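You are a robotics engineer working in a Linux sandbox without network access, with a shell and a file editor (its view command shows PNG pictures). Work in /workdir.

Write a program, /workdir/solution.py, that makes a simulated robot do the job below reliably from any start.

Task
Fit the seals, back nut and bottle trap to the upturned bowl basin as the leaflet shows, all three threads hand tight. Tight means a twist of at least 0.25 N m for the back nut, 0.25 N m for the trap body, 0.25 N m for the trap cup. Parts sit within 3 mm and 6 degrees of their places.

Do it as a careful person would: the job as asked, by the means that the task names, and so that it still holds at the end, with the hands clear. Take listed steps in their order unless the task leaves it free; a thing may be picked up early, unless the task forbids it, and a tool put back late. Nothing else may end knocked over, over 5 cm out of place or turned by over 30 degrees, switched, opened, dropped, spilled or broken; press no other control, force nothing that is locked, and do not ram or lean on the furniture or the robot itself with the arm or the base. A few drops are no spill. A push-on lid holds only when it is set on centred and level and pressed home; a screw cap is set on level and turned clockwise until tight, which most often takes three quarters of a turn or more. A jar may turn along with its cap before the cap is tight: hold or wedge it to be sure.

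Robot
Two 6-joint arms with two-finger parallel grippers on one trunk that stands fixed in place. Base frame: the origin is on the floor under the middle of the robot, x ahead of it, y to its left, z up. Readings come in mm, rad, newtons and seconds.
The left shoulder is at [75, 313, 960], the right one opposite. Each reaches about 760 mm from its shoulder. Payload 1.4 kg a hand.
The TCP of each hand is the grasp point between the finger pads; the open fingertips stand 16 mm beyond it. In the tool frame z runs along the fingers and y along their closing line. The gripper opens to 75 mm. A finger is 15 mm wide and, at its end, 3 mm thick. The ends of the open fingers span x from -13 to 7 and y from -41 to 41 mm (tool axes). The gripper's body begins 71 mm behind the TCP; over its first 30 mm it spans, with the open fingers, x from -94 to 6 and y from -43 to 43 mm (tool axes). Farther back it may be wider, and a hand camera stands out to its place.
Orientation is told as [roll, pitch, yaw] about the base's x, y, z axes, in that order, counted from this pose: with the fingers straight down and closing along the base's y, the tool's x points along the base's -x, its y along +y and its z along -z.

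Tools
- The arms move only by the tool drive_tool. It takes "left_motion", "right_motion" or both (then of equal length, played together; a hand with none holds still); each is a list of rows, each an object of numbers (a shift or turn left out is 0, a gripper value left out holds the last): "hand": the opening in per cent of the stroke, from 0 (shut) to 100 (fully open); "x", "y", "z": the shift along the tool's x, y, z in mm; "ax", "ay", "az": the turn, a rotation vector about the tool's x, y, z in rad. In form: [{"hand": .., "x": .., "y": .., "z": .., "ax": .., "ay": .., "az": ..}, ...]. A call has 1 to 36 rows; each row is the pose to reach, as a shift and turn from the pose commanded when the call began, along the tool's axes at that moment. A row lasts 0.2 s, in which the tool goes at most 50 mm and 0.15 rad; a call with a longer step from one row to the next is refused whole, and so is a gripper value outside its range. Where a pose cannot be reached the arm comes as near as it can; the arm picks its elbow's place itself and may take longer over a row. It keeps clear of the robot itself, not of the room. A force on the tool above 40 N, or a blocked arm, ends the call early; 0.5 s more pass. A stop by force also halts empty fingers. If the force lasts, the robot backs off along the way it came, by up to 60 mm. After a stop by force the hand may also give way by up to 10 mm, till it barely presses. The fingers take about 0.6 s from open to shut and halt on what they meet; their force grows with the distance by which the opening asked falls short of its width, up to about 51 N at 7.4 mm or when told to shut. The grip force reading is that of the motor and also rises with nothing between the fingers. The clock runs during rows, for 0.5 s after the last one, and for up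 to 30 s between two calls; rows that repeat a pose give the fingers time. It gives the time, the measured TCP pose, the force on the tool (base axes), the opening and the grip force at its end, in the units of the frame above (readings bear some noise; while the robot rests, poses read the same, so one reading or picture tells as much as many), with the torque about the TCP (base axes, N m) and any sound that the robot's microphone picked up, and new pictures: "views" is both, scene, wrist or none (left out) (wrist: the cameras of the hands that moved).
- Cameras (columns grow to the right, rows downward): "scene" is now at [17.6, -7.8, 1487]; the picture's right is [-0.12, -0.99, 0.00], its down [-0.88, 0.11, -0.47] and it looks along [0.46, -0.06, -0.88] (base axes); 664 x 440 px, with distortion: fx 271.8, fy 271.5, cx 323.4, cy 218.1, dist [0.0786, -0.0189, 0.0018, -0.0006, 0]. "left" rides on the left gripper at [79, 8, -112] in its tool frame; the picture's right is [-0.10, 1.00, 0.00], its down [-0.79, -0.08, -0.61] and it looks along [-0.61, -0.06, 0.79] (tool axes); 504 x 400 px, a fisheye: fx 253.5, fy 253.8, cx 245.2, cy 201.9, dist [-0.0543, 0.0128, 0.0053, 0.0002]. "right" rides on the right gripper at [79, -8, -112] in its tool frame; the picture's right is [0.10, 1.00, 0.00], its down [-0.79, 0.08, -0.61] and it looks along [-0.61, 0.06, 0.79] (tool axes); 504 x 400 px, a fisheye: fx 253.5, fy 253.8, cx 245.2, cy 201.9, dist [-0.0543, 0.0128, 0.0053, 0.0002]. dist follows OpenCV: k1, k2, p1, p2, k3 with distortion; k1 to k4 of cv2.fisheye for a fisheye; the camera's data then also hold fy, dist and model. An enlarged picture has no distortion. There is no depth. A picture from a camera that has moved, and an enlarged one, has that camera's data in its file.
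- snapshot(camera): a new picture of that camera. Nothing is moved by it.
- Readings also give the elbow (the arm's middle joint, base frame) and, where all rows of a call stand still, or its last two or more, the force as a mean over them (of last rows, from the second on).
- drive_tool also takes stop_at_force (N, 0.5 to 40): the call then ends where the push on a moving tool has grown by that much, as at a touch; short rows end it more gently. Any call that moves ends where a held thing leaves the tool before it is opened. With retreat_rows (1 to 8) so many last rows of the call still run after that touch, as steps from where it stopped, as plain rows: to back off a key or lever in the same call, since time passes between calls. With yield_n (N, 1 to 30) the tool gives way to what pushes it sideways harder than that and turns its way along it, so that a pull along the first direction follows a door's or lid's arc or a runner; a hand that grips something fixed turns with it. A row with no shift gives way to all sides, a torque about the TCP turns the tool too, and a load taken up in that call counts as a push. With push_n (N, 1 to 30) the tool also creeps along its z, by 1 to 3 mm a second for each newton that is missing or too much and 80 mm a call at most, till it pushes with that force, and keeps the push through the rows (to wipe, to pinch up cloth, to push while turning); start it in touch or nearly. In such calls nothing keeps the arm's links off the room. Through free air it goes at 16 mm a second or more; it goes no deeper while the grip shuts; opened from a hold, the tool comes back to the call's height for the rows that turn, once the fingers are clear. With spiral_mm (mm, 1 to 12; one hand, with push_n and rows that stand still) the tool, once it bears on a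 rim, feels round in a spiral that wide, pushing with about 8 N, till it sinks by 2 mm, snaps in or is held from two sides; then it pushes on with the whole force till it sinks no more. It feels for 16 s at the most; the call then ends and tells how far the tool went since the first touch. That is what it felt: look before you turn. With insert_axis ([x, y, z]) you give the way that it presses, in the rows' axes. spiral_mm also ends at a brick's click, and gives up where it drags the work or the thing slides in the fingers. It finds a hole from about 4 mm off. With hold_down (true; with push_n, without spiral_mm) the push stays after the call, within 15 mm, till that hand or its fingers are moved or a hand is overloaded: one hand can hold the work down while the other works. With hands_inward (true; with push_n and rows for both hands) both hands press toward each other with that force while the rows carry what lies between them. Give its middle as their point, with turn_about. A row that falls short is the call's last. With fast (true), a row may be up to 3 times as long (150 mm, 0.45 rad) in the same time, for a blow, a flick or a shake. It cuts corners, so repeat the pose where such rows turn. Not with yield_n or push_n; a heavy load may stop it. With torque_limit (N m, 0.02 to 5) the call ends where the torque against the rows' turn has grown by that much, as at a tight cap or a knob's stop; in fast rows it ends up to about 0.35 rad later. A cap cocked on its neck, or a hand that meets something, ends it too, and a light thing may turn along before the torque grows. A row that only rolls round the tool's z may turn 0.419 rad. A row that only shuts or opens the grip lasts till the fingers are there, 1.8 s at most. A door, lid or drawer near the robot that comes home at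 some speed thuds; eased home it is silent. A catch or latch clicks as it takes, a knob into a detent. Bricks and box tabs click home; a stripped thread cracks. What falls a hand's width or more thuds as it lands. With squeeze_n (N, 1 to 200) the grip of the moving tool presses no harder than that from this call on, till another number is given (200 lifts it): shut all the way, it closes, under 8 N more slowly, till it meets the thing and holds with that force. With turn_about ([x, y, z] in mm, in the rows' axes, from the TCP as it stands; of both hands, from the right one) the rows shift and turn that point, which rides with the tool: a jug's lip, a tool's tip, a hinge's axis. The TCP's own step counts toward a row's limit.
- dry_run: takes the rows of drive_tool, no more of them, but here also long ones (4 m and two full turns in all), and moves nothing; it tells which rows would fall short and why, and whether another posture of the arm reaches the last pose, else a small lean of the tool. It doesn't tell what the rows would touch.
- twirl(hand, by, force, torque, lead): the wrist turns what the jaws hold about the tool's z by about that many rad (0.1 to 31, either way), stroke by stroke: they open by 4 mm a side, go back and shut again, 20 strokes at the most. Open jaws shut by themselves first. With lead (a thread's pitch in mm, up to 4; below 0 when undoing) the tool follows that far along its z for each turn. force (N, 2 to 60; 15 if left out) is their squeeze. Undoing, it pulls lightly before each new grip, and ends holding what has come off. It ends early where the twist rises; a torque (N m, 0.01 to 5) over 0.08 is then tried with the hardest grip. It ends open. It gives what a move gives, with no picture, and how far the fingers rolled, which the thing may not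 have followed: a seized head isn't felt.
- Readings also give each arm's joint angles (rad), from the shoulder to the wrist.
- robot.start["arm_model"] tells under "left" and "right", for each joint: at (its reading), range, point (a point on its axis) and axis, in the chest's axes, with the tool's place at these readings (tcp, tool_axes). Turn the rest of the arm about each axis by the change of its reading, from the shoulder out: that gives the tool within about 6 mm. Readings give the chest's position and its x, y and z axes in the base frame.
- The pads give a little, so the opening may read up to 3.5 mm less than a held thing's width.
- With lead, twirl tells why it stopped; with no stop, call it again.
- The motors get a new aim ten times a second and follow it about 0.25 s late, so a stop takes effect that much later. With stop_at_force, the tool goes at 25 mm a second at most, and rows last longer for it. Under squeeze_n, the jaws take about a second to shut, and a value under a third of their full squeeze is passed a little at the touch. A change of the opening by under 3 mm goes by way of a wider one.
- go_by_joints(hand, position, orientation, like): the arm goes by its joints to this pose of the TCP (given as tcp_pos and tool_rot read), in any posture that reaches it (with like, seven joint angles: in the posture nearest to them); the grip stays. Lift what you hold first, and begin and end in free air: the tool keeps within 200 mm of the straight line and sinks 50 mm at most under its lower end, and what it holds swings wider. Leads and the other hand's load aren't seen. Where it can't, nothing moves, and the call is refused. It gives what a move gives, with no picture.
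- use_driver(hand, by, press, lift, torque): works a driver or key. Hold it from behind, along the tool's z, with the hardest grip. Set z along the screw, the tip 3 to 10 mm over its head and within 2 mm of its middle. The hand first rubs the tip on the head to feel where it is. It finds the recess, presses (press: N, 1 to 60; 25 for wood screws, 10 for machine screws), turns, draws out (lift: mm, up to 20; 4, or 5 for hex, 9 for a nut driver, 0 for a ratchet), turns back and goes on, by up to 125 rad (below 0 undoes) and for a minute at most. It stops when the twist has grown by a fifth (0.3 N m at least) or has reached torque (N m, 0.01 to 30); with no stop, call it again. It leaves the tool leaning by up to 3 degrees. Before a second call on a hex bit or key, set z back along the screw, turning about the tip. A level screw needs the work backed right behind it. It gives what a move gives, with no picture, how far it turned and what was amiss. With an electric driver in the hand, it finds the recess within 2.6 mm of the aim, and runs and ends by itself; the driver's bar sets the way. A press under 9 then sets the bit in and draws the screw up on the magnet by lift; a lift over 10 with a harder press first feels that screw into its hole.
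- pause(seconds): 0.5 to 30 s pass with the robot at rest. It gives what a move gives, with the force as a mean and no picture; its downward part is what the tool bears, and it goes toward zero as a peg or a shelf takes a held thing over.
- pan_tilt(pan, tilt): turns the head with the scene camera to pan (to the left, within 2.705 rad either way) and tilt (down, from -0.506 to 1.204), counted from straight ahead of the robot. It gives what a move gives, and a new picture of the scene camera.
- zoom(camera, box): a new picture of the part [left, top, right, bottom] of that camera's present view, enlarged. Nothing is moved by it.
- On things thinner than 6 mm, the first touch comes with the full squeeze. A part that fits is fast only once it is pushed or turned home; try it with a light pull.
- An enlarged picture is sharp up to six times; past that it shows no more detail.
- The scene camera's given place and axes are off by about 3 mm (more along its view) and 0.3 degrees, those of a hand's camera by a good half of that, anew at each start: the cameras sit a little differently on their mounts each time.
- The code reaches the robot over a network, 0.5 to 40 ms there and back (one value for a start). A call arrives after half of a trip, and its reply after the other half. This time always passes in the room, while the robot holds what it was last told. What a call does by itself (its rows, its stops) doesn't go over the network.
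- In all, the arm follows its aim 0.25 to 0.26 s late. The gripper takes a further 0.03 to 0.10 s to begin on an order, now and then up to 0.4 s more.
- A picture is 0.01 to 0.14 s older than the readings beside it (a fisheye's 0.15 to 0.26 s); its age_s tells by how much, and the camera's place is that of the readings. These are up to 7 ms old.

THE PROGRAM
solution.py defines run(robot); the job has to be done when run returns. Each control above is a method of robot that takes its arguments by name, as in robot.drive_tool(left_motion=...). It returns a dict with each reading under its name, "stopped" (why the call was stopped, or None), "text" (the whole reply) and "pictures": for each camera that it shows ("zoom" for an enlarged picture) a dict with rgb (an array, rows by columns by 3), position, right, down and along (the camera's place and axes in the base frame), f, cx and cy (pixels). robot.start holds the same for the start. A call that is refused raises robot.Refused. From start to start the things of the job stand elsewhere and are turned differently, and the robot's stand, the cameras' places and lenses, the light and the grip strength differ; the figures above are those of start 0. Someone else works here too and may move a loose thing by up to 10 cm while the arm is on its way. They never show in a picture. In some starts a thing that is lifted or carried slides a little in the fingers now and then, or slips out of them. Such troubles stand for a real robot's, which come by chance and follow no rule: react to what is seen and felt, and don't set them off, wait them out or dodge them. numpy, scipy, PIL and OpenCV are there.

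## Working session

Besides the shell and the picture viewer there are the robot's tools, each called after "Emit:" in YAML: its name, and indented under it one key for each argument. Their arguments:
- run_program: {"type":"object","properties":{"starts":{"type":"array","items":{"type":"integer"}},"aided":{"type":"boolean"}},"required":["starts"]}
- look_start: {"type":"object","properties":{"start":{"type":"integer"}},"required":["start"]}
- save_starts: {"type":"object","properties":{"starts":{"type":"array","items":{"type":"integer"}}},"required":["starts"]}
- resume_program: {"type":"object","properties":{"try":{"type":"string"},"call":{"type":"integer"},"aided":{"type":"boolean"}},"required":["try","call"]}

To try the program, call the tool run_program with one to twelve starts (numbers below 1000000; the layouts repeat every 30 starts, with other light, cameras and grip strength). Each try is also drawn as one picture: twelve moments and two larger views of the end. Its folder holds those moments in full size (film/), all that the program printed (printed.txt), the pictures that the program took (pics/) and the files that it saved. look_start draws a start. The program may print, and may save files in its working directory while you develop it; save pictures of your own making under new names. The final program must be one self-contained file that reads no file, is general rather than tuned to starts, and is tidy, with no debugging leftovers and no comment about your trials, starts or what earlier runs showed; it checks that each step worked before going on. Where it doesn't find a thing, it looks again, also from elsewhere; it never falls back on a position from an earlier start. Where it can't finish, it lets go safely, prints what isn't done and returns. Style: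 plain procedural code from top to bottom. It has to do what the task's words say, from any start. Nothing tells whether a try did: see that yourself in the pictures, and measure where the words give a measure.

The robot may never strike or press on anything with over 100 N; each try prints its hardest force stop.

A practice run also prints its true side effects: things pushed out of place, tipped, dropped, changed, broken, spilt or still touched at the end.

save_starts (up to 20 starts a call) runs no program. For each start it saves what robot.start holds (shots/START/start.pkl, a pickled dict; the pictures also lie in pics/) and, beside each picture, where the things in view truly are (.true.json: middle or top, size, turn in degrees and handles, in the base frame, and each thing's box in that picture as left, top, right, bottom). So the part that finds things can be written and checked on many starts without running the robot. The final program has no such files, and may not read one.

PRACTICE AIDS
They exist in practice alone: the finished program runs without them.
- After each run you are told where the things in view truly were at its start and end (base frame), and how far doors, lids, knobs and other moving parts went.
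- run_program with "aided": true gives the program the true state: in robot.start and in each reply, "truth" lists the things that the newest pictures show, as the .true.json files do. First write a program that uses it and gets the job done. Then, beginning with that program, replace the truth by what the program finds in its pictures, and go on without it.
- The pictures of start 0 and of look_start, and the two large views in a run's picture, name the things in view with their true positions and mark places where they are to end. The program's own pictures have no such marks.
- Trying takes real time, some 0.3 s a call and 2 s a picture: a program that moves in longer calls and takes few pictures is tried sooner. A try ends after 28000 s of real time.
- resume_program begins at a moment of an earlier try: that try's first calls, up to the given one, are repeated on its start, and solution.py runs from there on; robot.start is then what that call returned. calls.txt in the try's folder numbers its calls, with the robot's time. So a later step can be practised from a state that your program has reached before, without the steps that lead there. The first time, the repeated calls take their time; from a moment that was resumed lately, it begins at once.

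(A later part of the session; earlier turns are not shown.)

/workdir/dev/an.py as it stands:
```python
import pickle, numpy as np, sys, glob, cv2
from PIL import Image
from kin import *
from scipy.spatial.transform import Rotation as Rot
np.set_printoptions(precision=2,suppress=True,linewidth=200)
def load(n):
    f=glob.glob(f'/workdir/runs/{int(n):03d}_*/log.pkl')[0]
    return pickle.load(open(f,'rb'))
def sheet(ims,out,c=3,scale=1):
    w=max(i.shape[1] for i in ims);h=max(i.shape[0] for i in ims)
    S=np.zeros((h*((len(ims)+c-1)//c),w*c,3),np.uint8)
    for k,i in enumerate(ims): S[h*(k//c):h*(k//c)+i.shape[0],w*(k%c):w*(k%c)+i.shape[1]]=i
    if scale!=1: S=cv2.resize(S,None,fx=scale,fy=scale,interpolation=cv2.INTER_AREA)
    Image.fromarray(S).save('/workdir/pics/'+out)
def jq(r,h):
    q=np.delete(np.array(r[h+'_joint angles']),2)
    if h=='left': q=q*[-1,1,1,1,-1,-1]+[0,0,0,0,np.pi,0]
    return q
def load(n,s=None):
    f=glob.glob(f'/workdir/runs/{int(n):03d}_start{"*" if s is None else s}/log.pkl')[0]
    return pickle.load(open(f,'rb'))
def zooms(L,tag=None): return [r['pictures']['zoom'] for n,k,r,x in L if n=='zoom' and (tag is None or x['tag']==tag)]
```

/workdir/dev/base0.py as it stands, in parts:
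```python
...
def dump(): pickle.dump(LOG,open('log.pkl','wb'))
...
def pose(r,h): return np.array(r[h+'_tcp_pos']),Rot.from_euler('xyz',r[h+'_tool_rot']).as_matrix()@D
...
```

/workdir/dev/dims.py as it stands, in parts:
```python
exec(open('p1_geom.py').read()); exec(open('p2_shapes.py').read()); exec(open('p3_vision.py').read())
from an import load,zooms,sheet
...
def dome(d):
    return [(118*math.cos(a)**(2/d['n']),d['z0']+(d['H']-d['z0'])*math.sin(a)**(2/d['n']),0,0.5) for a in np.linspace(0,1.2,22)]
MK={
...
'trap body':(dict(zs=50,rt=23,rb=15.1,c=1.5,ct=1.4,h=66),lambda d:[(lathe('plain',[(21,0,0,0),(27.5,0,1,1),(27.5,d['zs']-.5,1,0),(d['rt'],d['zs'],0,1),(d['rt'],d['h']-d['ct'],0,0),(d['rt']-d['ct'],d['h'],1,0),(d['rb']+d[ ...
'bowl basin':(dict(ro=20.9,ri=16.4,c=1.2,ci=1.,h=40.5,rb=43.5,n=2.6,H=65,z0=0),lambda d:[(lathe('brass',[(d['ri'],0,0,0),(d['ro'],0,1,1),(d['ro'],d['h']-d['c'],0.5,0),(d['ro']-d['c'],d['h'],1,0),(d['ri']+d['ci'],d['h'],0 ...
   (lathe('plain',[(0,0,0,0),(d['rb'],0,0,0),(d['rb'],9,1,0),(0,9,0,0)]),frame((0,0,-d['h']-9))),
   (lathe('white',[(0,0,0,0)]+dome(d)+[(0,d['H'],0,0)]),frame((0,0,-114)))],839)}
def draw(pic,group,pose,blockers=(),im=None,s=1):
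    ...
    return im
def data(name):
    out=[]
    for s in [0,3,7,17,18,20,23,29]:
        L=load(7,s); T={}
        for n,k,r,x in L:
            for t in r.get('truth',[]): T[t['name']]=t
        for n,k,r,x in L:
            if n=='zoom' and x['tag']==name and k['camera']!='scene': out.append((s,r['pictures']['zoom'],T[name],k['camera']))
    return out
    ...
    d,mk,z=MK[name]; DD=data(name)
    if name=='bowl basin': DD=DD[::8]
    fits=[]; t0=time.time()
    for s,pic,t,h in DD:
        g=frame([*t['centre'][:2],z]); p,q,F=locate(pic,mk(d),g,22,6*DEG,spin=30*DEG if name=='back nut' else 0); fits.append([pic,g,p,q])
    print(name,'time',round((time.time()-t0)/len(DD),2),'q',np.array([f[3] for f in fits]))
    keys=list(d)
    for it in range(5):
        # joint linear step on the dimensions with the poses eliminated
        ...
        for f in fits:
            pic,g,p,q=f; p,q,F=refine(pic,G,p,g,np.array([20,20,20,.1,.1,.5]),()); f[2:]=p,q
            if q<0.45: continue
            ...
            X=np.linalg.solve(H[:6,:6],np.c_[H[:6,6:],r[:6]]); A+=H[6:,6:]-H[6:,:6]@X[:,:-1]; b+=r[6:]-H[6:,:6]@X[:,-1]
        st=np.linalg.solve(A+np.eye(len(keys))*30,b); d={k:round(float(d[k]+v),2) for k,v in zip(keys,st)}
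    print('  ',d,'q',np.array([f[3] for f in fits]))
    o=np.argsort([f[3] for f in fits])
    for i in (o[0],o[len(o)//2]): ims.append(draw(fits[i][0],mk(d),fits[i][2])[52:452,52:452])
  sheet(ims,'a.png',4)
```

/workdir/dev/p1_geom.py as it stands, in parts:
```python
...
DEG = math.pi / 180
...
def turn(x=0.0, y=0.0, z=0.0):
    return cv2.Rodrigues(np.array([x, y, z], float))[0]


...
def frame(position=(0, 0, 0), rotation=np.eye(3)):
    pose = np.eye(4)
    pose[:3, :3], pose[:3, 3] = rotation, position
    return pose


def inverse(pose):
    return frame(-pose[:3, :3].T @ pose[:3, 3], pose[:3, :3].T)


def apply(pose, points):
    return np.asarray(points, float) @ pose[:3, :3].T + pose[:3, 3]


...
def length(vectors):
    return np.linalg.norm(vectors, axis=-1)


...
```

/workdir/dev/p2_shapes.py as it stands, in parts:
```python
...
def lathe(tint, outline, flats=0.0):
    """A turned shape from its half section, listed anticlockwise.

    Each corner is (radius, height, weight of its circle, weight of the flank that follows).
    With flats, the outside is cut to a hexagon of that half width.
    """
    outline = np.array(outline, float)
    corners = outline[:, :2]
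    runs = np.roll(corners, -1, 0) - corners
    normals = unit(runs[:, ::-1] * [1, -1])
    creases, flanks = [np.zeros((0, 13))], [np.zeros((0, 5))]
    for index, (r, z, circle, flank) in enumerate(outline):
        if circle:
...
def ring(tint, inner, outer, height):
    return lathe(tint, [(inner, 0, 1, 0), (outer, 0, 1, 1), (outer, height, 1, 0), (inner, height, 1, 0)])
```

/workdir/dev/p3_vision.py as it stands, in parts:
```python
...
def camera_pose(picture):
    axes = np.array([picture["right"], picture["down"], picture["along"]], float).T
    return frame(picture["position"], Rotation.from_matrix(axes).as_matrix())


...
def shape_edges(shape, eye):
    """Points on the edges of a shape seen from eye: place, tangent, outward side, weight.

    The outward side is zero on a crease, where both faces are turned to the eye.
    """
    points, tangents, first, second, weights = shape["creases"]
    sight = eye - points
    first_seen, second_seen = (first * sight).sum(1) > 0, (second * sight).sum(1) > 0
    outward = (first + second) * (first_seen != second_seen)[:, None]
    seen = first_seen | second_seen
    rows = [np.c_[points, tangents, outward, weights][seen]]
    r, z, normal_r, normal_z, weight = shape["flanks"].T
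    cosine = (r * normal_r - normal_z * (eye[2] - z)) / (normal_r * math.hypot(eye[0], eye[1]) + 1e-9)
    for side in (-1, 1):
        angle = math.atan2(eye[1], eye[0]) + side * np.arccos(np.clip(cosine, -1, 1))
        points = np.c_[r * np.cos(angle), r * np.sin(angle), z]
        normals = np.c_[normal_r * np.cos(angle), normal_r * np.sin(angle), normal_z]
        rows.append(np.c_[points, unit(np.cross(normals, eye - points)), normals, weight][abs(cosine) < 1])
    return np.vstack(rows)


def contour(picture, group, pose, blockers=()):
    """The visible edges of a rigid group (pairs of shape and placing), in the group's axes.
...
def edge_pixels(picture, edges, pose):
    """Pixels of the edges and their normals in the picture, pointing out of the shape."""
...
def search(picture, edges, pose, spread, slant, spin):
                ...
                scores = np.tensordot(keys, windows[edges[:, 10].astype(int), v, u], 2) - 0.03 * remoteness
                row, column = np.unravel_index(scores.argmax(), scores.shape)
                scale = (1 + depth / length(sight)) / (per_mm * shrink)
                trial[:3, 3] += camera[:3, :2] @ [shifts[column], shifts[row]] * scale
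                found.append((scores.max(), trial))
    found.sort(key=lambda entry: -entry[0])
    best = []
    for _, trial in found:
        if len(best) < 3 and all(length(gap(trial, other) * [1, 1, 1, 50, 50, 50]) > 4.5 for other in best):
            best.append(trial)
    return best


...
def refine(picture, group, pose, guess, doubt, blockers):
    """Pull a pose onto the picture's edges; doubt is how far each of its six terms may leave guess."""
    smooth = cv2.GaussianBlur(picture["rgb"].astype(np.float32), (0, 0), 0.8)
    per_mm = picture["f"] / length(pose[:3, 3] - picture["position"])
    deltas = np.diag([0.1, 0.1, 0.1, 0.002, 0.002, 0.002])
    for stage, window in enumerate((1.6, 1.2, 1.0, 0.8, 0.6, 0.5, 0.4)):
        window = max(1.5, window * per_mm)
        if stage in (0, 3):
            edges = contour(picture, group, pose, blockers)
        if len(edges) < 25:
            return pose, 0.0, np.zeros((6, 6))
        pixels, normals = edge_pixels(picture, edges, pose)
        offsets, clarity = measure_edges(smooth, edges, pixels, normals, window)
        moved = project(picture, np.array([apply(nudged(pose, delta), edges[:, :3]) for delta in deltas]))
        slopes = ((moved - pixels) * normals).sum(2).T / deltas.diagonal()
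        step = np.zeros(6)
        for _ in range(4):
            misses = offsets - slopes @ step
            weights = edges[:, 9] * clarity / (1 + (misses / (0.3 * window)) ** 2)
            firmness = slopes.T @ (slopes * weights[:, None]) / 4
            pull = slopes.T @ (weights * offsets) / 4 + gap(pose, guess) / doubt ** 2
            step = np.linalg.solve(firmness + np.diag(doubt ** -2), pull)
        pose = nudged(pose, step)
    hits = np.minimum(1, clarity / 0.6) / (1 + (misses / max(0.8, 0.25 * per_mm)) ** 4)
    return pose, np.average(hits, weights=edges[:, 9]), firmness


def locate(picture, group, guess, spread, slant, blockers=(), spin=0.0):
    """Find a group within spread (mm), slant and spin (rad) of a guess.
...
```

View /workdir/pics/a.png

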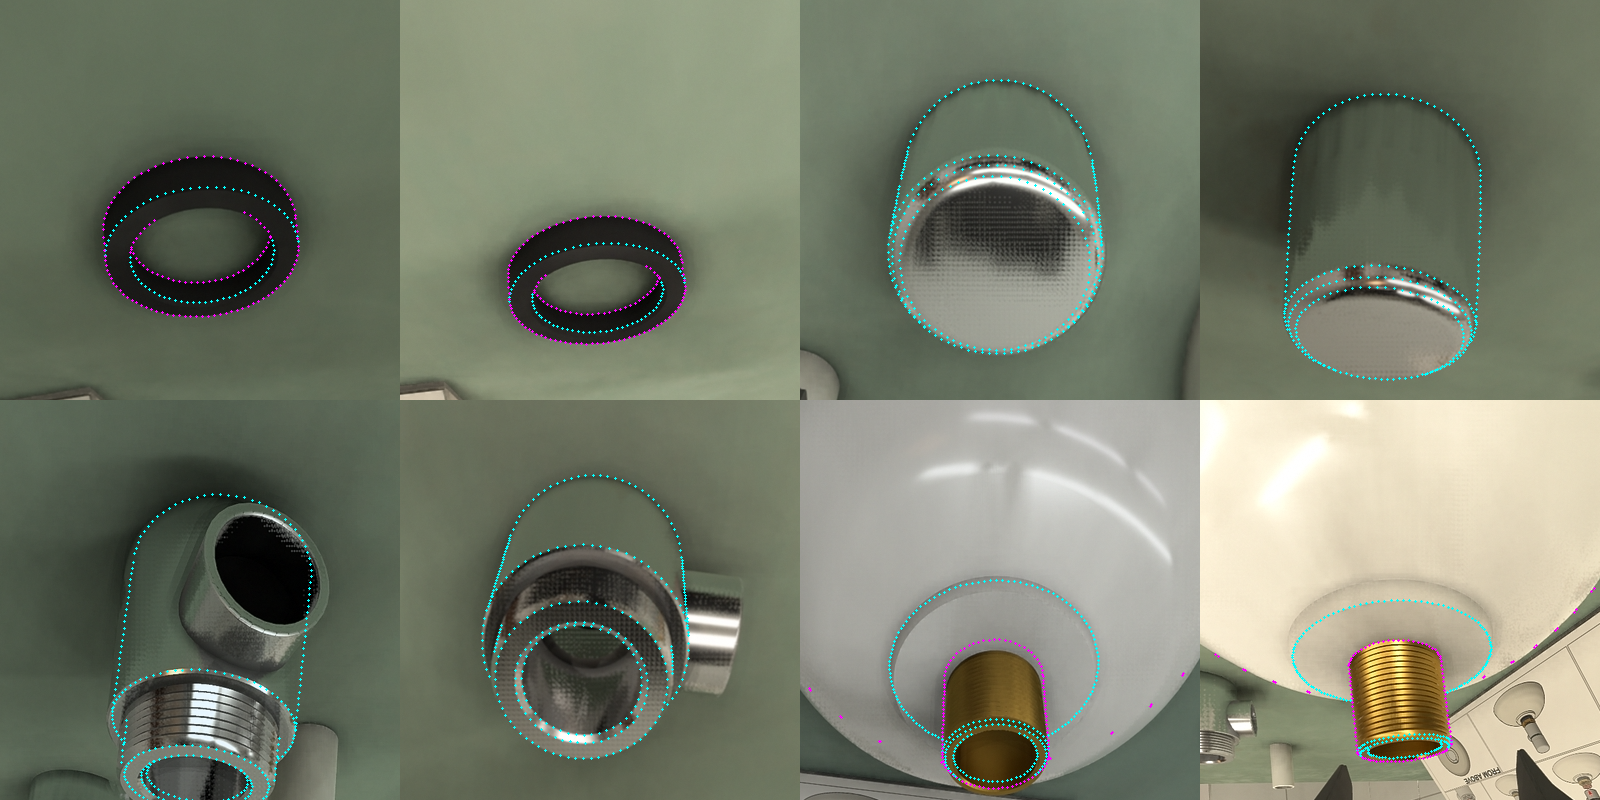

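```bash
cd /workdir/dev; rm ../pics/a.png; python3 - <<'EOF'
import re
s=open('p3_vision.py').read()
s=s.replace("""    seen = first_seen | second_seen
    rows = [np.c_[points, tangents, outward, weights][seen]]""","""    seen = np.where(weights > 0, first_seen | second_seen, first_seen != second_seen)
    rows = [np.c_[points, tangents, outward, abs(weights)][seen]]""")
s=s.replace("enumerate((1.6, 1.2, 1.0, 0.8, 0.6, 0.5, 0.4))","enumerate((2.5, 1.8, 1.3, 1.0, 0.8, 0.6, 0.5, 0.4))").replace("if stage in (0, 3)","if stage in (0, 4)").replace("len(best) < 3","len(best) < 5")
open('p3_vision.py','w').write(s)
s=open('p2_shapes.py').read()
s=s.replace("""the flank that follows).
    With flats,""","""the flank that follows);
    a circle of negative weight lies on a rounded face and shows only as an outline.
    With flats,""")
open('p2_shapes.py','w').write(s)
s=open('dims.py').read()
s=s.replace("""    return [(118*math.cos(a)**(2/d['n']),d['z0']+(d['H']-d['z0'])*math.sin(a)**(2/d['n']),0,0.5) for a in np.linspace(0,1.2,22)]""",
"""    from scipy.interpolate import CubicSpline
    A=np.radians([0,8,16,26,38,50,60]); rr=CubicSpline(A,[118]+[d[f'r{i}'] for i in range(1,7)])
    return [(rr(a)*math.cos(a),rr(a)*math.sin(a),-1,0.4) for a in np.radians(np.linspace(0,57,16))]""")
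s=s.replace("h=40.5,rb=43.5,n=2.6,H=65,z0=0)","h=40.3,rb=43.5,hb=9,r1=117,r2=112,r3=102,r4=90,r5=80,r6=74)").replace("[(0,d['H'],0,0)]","[(0,64,0,0)]")
s=s.replace("(d['rb'],0,0,0),(d['rb'],9,1,0),(0,9,0,0)]),frame((0,0,-d['h']-9)))","(d['rb'],0,0.6,0),(d['rb'],d['hb'],1,0),(0,d['hb'],0,0)]),frame((0,0,-d['h']-d['hb'])))")
s=s.replace("if name=='bowl basin': DD=DD[::8]","if name=='bowl basin': DD=DD[::5]+data(name,True)*2").replace("def data(name):","def data(name,scene=False):").replace("k['camera']!='scene'","(k['camera']=='scene')==scene")
s=s.replace("22,6*DEG,spin","22,6*DEG if h!='scene' else .3*DEG,spin").replace("np.array([20,20,20,.1,.1,.5])","np.array([20,20,20,.1,.1,.5] if pic['position'][2]<1400 else [3,3,3,.005,.005,.1])").replace("for it in range(5)","for it in range(8)").replace("np.eye(len(keys))*30","np.eye(len(keys))*10")
s=s.replace("for i in (o[0],o[len(o)//2])","for i in (o[0],o[1],o[len(o)//2],len(o)-1)").replace("[52:452,52:452]","")
open('dims.py','w').write(s)
EOF
python3 dims.py 'bowl basin'
```

```text
bowl basin time 1.17 q [0.53 0.62 0.72 0.6  0.6  0.67 0.67 0.65 0.6  0.66 0.69 0.7  0.61 0.65 0.68 0.63 0.58 0.66 0.7  0.72 0.68 0.65 0.55 0.66 0.68 0.69 0.64 0.67 0.71 0.74 0.62 0.64 0.49 0.7  0.66 0.62 0.69 0.66 0.7
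 0.72 0.68 0.67 0.67 0.74 0.69 0.66 0.7  0.72 0.68 0.67 0.67 0.74]
   {'ro': 20.76, 'ri': 16.27, 'c': 1.23, 'ci': 0.99, 'h': 39.8, 'rb': 43.17, 'hb': 9.22, 'r1': 116.08, 'r2': 112.47, 'r3': 106.14, 'r4': 91.71, 'r5': 79.52, 'r6': 74.08} q [0.67 0.7  0.8  0.7  0.67 0.77 0.79 0.78 0.72 0.74 0.74 0.78 0.72 0.72 0.75 0.71 0.66 0.8  0.76 0.84 0.72 0.74 0.7  0.78 0.82 0.8  0.71 0.76 0.81 0.83 0.68 0.78 0.77 0.8  0.77 0.71 0.86 0.83 0.84
 0.86 0.83 0.84 0.83 0.87 0.86 0.83 0.84 0.86 0.83 0.84 0.83 0.87]
```

View /workdir/pics/a.png

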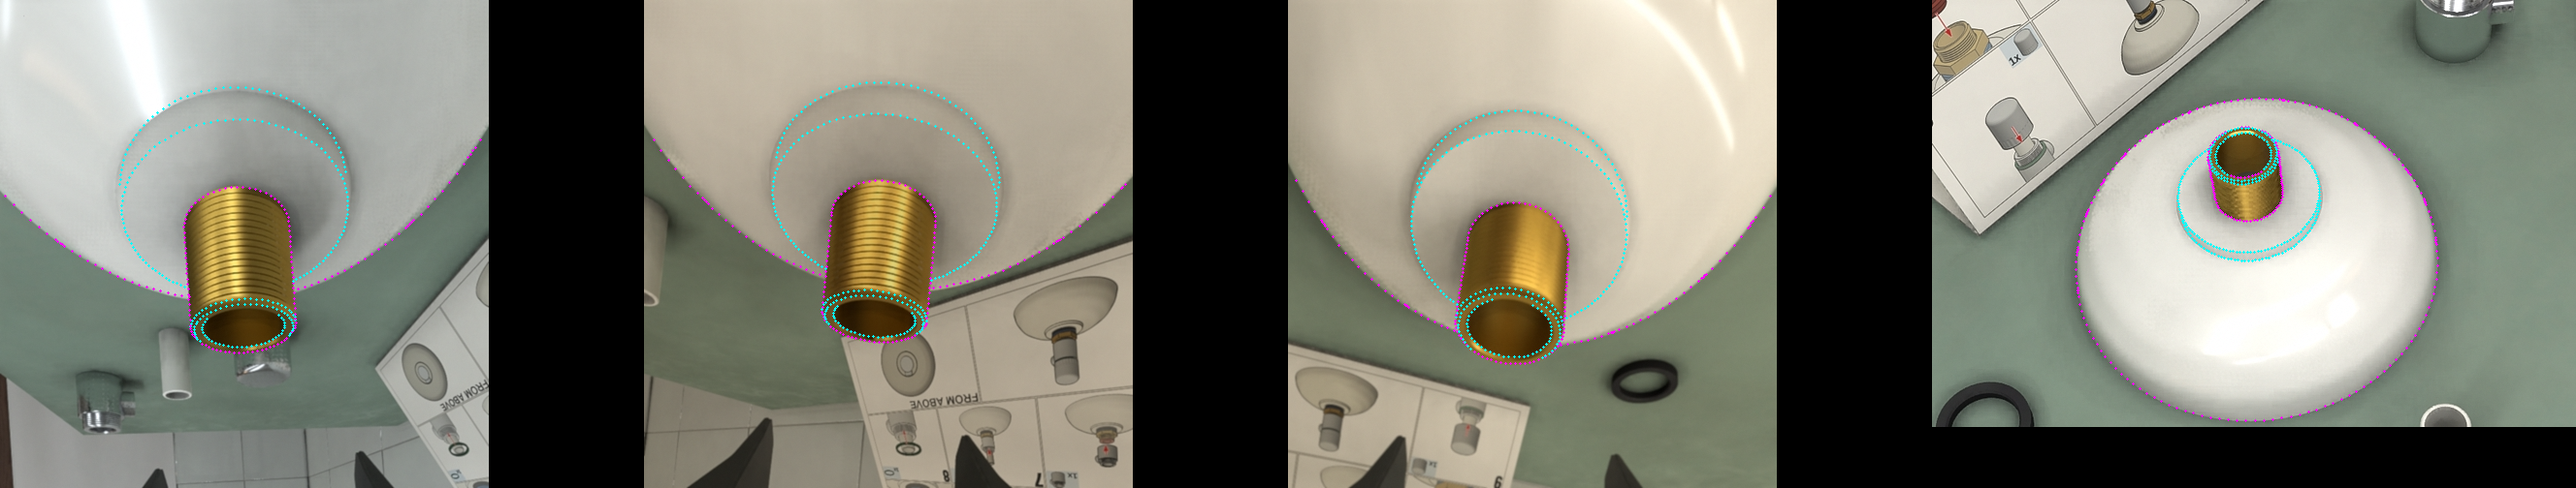

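```bash
cd /workdir/dev; python3 - <<'EOF'
import numpy as np, math
from scipy.interpolate import CubicSpline
A=np.radians([0,8,16,26,38,50,60]); rr=CubicSpline(A,[118,116.3,112.8,106.4,92,79.8,74.3])
print([(round(float(rr(a)*math.cos(a)),1),round(float(rr(a)*math.sin(a)),1)) for a in np.radians(np.linspace(0,57,16))])
EOF
cat >> p2_shapes.py <<'EOF'
DOME = np.array([(118.0, 0.0), (117.0, 7.8), (115.4, 15.4), (112.9, 22.8), (109.3, 29.7), (105.1, 36.2),
                 (100.2, 42.1), (94.6, 47.4), (88.1, 51.7), (80.9, 55.0), (73.3, 57.3), (66.0, 59.0),
                 (59.2, 60.4), (52.9, 61.6), (47.0, 62.7), (41.2, 63.5)])
BOSS_TOP, TAIL_TOP = 74.0, 114.0
BASIN = [
    (lathe("white", [(0, 0, 0, 0)] + [(r, z, -1, 0.4) for r, z in DOME] + [(0, 64, 0, 0)]), frame()),
    (lathe("plain", [(0, 0, 0, 0), (43.4, 0, 0.6, 0), (43.4, 9.3, 1, 0), (0, 9.3, 0, 0)]), frame(UP * 64.7)),
    (lathe("brass", [(16.35, 0, 0, 0), (20.85, 0, 1, 1), (20.85, 38.8, 0.5, 0), (19.6, 40, 1, 0),
                     (17.35, 40, 0, 0), (16.35, 39, 1, 0)]), frame(UP * BOSS_TOP))]

SHAPES = {
    "thick seal": lathe("black", [(21.4, 0, 1, 0), (28.5, 0, 1, 1), (28.5, 8.25, 1, 0), (22.4, 8.25, -1, 0),
                                  (21.4, 7.25, 1, 0)]),
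    "slip washer": ring("blue", 21.75, 28.5, 3.75),
    "back nut": lathe("brass", [(21.4, 0, 1, 0), (29.4, 0, 0, 0), (29.4, 11.4, 0, 0), (21.4, 11.4, 1, 0)], 25.5),
    "stepped washer": lathe("red", [(12.05, 0, 1, 0), (15.95, 0, 1, 1), (15.95, 7, 0, 0), (20.5, 7, 1, 1),
                                    (20.5, 11, 1, 0), (12.05, 11, 1, 0)]),
    "trap body": lathe("plain", [(21, 0, 0, 0), (27.5, 0, 1, 1), (27.5, 49.3, 1, 0), (23, 49.8, 0, 1),
                                 (23, 64.8, -1, 0), (21.6, 66.2, 1, 0), (16.65, 66.2, 1, 0), (15.15, 64.7, 1, 0),
                                 (15.15, 20, 0, 0), (21, 20, 0, 0)]),
    "dip tube": ring("plain", 12.1, 14.5, 62),
    "cup seal": ring("green", 23.5, 27.5, 3.25),
    "trap cup": lathe("plain", [(24, 0, 0, 0), (28.7, 0, 1, 1), (28.5, 47.5, 0, 0), (28.3, 48.8, -1, 0),
                                (27.1, 51, -1, 0), (24.9, 52.3, -1, 0), (0, 52.5, 0, 0), (0, 50, 0, 0),
                                (24, 50, 0, 0)])}


EOF
cat > lib.py <<'EOF'
import os,sys,time,pickle
for f in ['p1_geom','p2_shapes','p3_vision','p4_arm','p5_survey','p6_plan','p7_job']:
    if os.path.exists(f'/workdir/dev/{f}.py'): exec(compile(open(f'/workdir/dev/{f}.py').read(),f,'exec'))
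from an import load,zooms,sheet,jq
np.set_printoptions(precision=2,suppress=True,linewidth=200)
def draw(pic,group,pose,blockers=(),im=None,s=1,col=None):
    e=contour(pic,group,pose,blockers); u,n=edge_pixels(pic,e,pose)
    if im is None: im=cv2.resize(pic['rgb'],None,fx=s,fy=s,interpolation=cv2.INTER_CUBIC)
    for p,t in zip(u,e[:,10]): cv2.circle(im,tuple(int(round(v)) for v in (p+.5)*s-.5),1,col or ((255,0,255) if t else (0,255,255)),-1)
    return im
EOF
cat > cal1.py <<'EOF'
from lib import *
out=[]
G=[(s,frame(-UP*TAIL_TOP)@p) for s,p in BASIN]
for s in map(int,sys.argv[1:]):
    L=load(7,s); T={}; last=None; prev={}
    for n,k,r,x in L:
        for t in r.get('truth',[]): T[t['name']]=t
        if n=='drive_tool':
            h='left' if 'left_motion' in k else 'right'; last=r; cmd=x['cmd'][h]
        if n=='zoom' and x['tag']=='bowl basin':
            h=k['camera']; pic=r['pictures']['zoom']; g=frame([*T['bowl basin']['centre'][:2],839])
            p,q,F=locate(pic,G,g,22,6*DEG if h!='scene' else .3*DEG)
            if h=='scene': print(s,'scene',gap(g,p)[:3],q); continue
            out.append(dict(s=s,h=h,g=g,p=p,q=q,F=F,joints=jq(last,h),cmd=cmd,pos=last[h+'_tcp_pos'],rot=last[h+'_tool_rot'],cam=camera_pose(pic)))
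pickle.dump(out,open(f'cal_{sys.argv[1]}.pkl','wb'))
EOF
export OMP_NUM_THREADS=1 OPENBLAS_NUM_THREADS=1; python3 cal1.py 0 3 7 17 & python3 cal1.py 18 20 23 29; wait; python3 - <<'EOF'
from lib import *
O=pickle.load(open('cal_0.pkl','rb'))
for o in O:
    if o['s'] in(0,):
        d=gap(o['g'],o['p']); print(o['s'],o['h'][0],np.degrees(o['joints']).round(0),d[:3].round(1),np.degrees(d[3:5]).round(1),round(o['q'],2))
EOF
```

```text
[(118.0, 0.0), (117.3, 7.8), (115.4, 15.4), (112.7, 22.7), (109.2, 29.7), (105.2, 36.2), (100.5, 42.2), (94.6, 47.4), (87.7, 51.4), (80.1, 54.4), (72.5, 56.6), (65.3, 58.4), (58.5, 59.8), (52.2, 61.0), (46.4, 62.1), (41.1, 63.3)]
18 scene [  2.71  -1.34 -10.  ] 0.7623672930162108
20 scene [ 2.14 -3.22  1.5 ] 0.8036362572943824
23 scene [  6.44   1.33 -11.47] 0.8326778268546982
29 scene [ 1.02  1.19 -8.62] 0.8177132910675935
0 scene [ 3.81 -1.68 -7.65] 0.8158573354228418
3 scene [-4.81 -1.23 -0.1 ] 0.7775859401711768
7 scene [ 3.45  0.39 -7.8 ] 0.7736166177133366
17 scene [ 2.29  1.36 -9.75] 0.8085029849900962
0 r [ 39.  58.  44.  67. 139.  76.] [ 0.  -1.7 -4. ] [2.  0.4] 0.69
0 r [ 39.  58.  50.  61. 141.  74.] [ 0.1  0.4 -3.6] [2.1 0.5] 0.66
0 r [ 38.  48.  65.  44. 135.  58.] [ 1.3 -1.  -3.4] [2.1 0.5] 0.74
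0 r [ 33.  48.  59.  49. 119.  48.] [-1.3 -0.7 -2.6] [2.2 1.1] 0.78
0 r [ 34.  36.  90.  13. 118.  27.] [1.5 2.5 0.3] [ 1.9 -0.3] 0.73
0 r [ 34.  35.  93.   9. 118.  25.] [ 0.2  1.5 -0.7] [1.8 0.1] 0.71
0 r [ 30.  45.  59.  48. 105.  25.] [-2.9 -0.6 -3.1] [2.  1.2] 0.74
0 r [28. 30. 99.  2. 89. -1.] [ 4.3 -0.2  3.6] [ 2. -1.] 0.8
0 r [ 28.  50.  54.  51.  86. -11.] [-1.4 -2.4 -2.5] [2.  0.7] 0.81
0 r [ 26.  40.  76.  30.  78. -16.] [ 1.5 -0.4 -0.3] [ 2.2 -0. ] 0.84
0 r [ 25.  43.  67.  40.  71. -31.] [ 0.2 -0.8 -0.7] [2.2 0.2] 0.8
0 r [ 20.  36.  90.  12.  58. -30.] [ 2.1 -0.7  3.5] [ 2.5 -0.7] 0.76
0 r [ 19.  36.  88.  15.  53. -34.] [-0.3 -1.6  3.1] [ 2.2 -0.4] 0.75
0 r [ 19.  48.  57.  54.  48. -60.] [ 1.  -0.2  2. ] [ 2.3 -0.2] 0.78
0 l [-30.  55.  48.  46. 123.  42.] [  2.3 -10.4   4.3] [-0.7 -2.4] 0.76
0 l [-30.  54.  52.  40. 121.  36.] [  4.  -10.5   9. ] [-1.  -2.9] 0.71
0 l [-31.  49.  62.  30. 114.  25.] [ 3.3 -8.2  4.3] [-0.1 -2.2] 0.73
0 l [-32.  51.  52.  40. 111.  25.] [ 1.9 -6.6  1.6] [ 0.4 -1.6] 0.71
0 l [-33.  48.  64.  28. 104.  16.] [ 4.  -7.6  4.6] [ 0.2 -2.1] 0.72
0 l [-34.  48.  61.  30. 102.  15.] [ 1.8 -6.2  1.1] [ 0.8 -1.3] 0.74
0 l [-39.  41.  88.  -3.  80.  -7.] [ 3.9 -5.7  6.5] [ 1.  -1.8] 0.66
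0 l [-39.  47.  61.  31.  77. -15.] [ 0.7 -2.1  1.5] [ 1.5 -0.2] 0.79
```

```bash
cd /workdir/dev; cat > p4_arm.py <<'EOF'
# ---------------------------------------------------------------- the arms

ARM_FOOT = {"left": np.array([60.0, 300.0, 960.0]), "right": np.array([60.0, -300.0, 960.0])}
SHOULDER, UPPER_ARM, FOREARM, WRIST, HAND = 20.0, 264.0, np.array([245.0, 0, 60]), 74.0, np.array([44.0, 0, 166.3])
JOINT_LOW = np.array([-2.58, -1.53, 0.03, -1.53, 0.03, -2.05])
JOINT_HIGH = np.array([2.58, 2.05, 3.05, 1.53, 3.10, 2.05])
FINGERS_DOWN = np.diag([-1.0, 1.0, -1.0])
LINK_MASS = np.array([0.0, 1.2, 0.9, 0.45, 0.35, 0.75])


def chain(hand, joints):
    """The tool's pose, and a point and an axis for each of the six joints."""
    a = turn(z=joints[0])
    b = a @ turn(y=joints[1])
    c = b @ turn(y=joints[2] - math.pi / 2)
    d = c @ turn(y=joints[3] - math.pi / 2)
    tool = d @ turn(x=math.pi / 2 - joints[4]) @ turn(z=-joints[5]) @ FINGERS_DOWN
    points = np.cumsum([ARM_FOOT[hand], a[:, 0] * SHOULDER, b[:, 2] * UPPER_ARM, c @ FOREARM,
                        -d[:, 2] * WRIST, np.zeros(3)], 0)
    axes = np.array([UP, a[:, 1], a[:, 1], a[:, 1], -d[:, 0], tool[:, 2]])
    return frame(points[5] + tool @ HAND, tool), points, axes


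def joints_for(hand, pose):
    """Joint angles for a tool pose, and the room (mm) left to the arm's reach and joint limits."""
    wrist = apply(pose, -HAND) - ARM_FOOT[hand]
    base = math.atan2(wrist[1], wrist[0])
    rest = turn(z=-base) @ pose[:3, :3] @ FINGERS_DOWN
    pitch = math.atan2(rest[0, 2], rest[2, 2])
    out = math.hypot(wrist[0], wrist[1]) + WRIST * math.sin(pitch) - SHOULDER
    up = wrist[2] + WRIST * math.cos(pitch)
    lower = length(FOREARM)
    room = UPPER_ARM + lower - math.hypot(out, up)
    span = min(max(math.hypot(out, up), 20), UPPER_ARM + lower - 0.01)
    shoulder = math.atan2(out, up) - math.acos((UPPER_ARM ** 2 + span ** 2 - lower ** 2) / (2 * UPPER_ARM * span))
    elbow = (math.pi + math.atan2(FOREARM[2], FOREARM[0])
             - math.acos((UPPER_ARM ** 2 + lower ** 2 - span ** 2) / (2 * UPPER_ARM * lower)))
    joints = np.array([base, shoulder, elbow, pitch - shoulder - elbow + math.pi,
                       math.acos(min(1.0, max(-1.0, -rest[1, 2]))), -math.atan2(rest[1, 0], rest[1, 1])])
    return joints, min(room, 100 * min((joints - JOINT_LOW).min(), (JOINT_HIGH - joints).min()))


def weight_torques(tool, points, axes):
    """The torque (N m) that the links' weight puts on each joint."""
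    middles = np.vstack([(points[:5] + points[1:]) / 2, apply(tool, (-38, 0, -95))])
    levers = np.triu(np.ones((6, 6)))[:, :, None] * (middles - points[:, None])
    return (np.cross(np.einsum("jkc,k->jc", levers, LINK_MASS), -UP * 0.00981) * axes).sum(1)


EOF
cat > cal2.py <<'EOF'
from lib import *
from scipy.optimize import least_squares
O=pickle.load(open('cal_0.pkl','rb'))+pickle.load(open('cal_18.pkl','rb'))
for o in O:
    o['T']=frame(o['pos'],Rotation.from_euler('xyz',o['rot']).as_matrix()@FINGERS_DOWN)
    o['T']=o['T']; q=o['joints']; T,P,A=chain(o['h'],q); o['tau']=weight_torques(T,P,A)
    o['rel']=inverse(o['T'])@o['p']; o['cam']=(inverse(o['T'])@o['cam'])[:3,3]
    o['dir']=np.tanh((joints_for(o['h'],frame(*o['cmd']))[0]-q)/0.004)
print('fk vs read',np.abs([gap(chain(o['h'],o['joints'])[0],o['T']) for o in O]).max(0), np.abs([joints_for(o['h'],o['T'])[0]-o['joints'] for o in O]).max())
print('tau',np.mean([o['tau'] for o in O],0),np.std([o['tau'] for o in O],0))
names=['off']*6+['sag']*6+['play']*6+['dir']*6+['mount']*3+['scale']+['foot']*3+['mrot']*3
sig=dict(off=.04,sag=.03,play=.02,dir=.01,mount=1.5,scale=.02,foot=3,mrot=.003)
def res(x,G):
    out=[]
    for o in G:
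        q=o['joints']+x[:6]+x[6:12]*o['tau']+x[12:18]*np.tanh(o['tau']/0.05)+x[18:24]*o['dir']
        rel=o['rel'].copy(); rel[:3,3]=o['cam']+(rel[:3,3]-o['cam'])*(1+x[27])
        T=frame(x[28:31])@chain(o['h'],q)[0]@frame(x[24:27],turn(*x[31:34]))@rel
        out.append(np.r_[T[:3,3]-o['g'][:3,3],np.degrees(T[:2,2])])
    return np.array(out)
for use in [('off','mount'),('off','mount','scale'),('off','mount','sag','scale'),('off','mount','play','scale'),('off','mount','sag','play','scale'),('off','mount','sag','dir','play','scale')]:
    idx=[i for i,n in enumerate(names) if n in use]; sg=np.array([sig[names[i]] for i in idx]); R=[]; X=[]
    for s in [0,3,7,17,18,20,23,29]:
        for h in ('right','left'):
            G=[o for o in O if o['s']==s and o['h']==h]
            def full(y): x=np.zeros(34); x[idx]=y*sg; return x
            f=lambda y: np.r_[(res(full(y),G)/[.5,.5,.5,.2,.2]).ravel(),y]
            y=np.zeros(len(idx))
            for it in range(3):
                r=f(y); J=np.array([(f(y+e*1e-3)-r)/1e-3 for e in np.eye(len(y))]).T; w=1/np.sqrt(1+(r/3)**2) if it else np.ones(len(r)); y=y-np.linalg.lstsq(J*w[:,None],r*w,rcond=None)[0]
            if h=='right': R.append(res(full(y),G))
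            X.append(full(y))
    R=np.vstack(R); X=np.array(X); X[:,:24]/=DEG; X[:,27]*=100
    print(use,'rms',R.std(0),'mad',1.48*np.median(abs(R),0)); print('   mean',X.mean(0)[idx]); print('   sd  ',X.std(0)[idx])
EOF
OMP_NUM_THREADS=1 python3 cal2.py
```

```text
fk vs read [0.75 0.87 0.87 0.   0.   0.  ] 0.007349069759502114
tau [ 0.   11.16  5.6   0.77  0.01  0.  ] [0.   0.75 0.2  0.24 0.18 0.  ]
('off', 'mount') rms [1.72 1.28 1.92 0.51 0.4 ] mad [1.63 1.08 1.58 0.49 0.29]
   mean [ 0.16  0.84 -0.2   0.32  0.01  0.52 -1.42 -0.19 -4.29]
   sd   [0.72 1.34 1.73 2.09 1.13 2.19 2.34 1.32 1.44]
('off', 'mount', 'scale') rms [1.52 1.17 1.61 0.51 0.4 ] mad [1.37 1.05 1.24 0.49 0.3 ]
   mean [ 0.15  1.19 -0.13 -0.06  0.05  0.57 -5.89 -0.15  2.29 -5.94]
   sd   [0.69 1.4  1.69 2.03 1.08 2.18 4.07 1.53 3.69 2.97]
('off', 'mount', 'sag', 'scale') rms [1.38 1.06 1.19 0.4  0.38] mad [1.17 1.13 0.97 0.39 0.25]
   mean [ 0.17  2.69  6.65 -0.57  0.09  0.61  0.   -0.15 -1.3   1.42  0.03 -0.02 -2.74 -0.21  0.96 -3.51]
   sd   [0.68 2.61 4.51 1.73 1.17 2.26 0.   0.14 0.89 1.58 0.78 0.02 2.57 1.34 1.64 1.71]
('off', 'mount', 'play', 'scale') rms [1.53 1.16 1.61 0.5  0.39] mad [1.36 1.03 1.25 0.45 0.28]
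   mean [ 0.14  0.98 -0.12 -0.04  0.03  0.56  0.    0.23 -0.02 -0.03 -0.   -0.25 -5.94 -0.14  2.3  -6.01]
   sd   [0.68 1.12 1.35 1.66 1.11 2.21 0.   0.26 0.31 0.37 0.14 0.19 4.06 1.5  3.71 2.95]
('off', 'mount', 'sag', 'play', 'scale') rms [1.4  1.01 1.19 0.41 0.37] mad [1.19 1.04 0.97 0.39 0.25]
   mean [ 0.16  2.27  5.94 -0.47  0.09  0.6  -0.   -0.15 -1.3   1.41 -0.04 -0.02 -0.    0.45  0.75 -0.1   0.02 -0.19 -2.75 -0.2   0.99 -3.51]
   sd   [0.68 2.24 4.15 1.41 1.17 2.26 0.   0.15 0.88 1.61 0.87 0.02 0.   0.37 0.32 0.33 0.17 0.2  2.6  1.34 1.73 1.79]
('off', 'mount', 'sag', 'dir', 'play', 'scale') rms [1.09 0.65 1.05 0.28 0.34] mad [0.78 0.45 0.59 0.24 0.21]
   mean [ 0.09  0.69  2.59  0.27  0.18  0.73 -0.    0.01 -0.72  0.82  0.13  0.01  0.    0.14  0.45  0.06  0.04  0.09 -0.17 -0.09 -0.01 -0.32 -0.15 -0.17 -0.67  0.01 -0.43 -1.69]
   sd   [0.71 2.2  4.78 1.23 1.12 2.21 0.   0.16 1.   1.21 0.98 0.02 0.   0.42 0.57 0.29 0.15 0.2  0.06 0.07 0.15 0.17 0.11 0.18 1.78 1.11 0.73 0.99]
```

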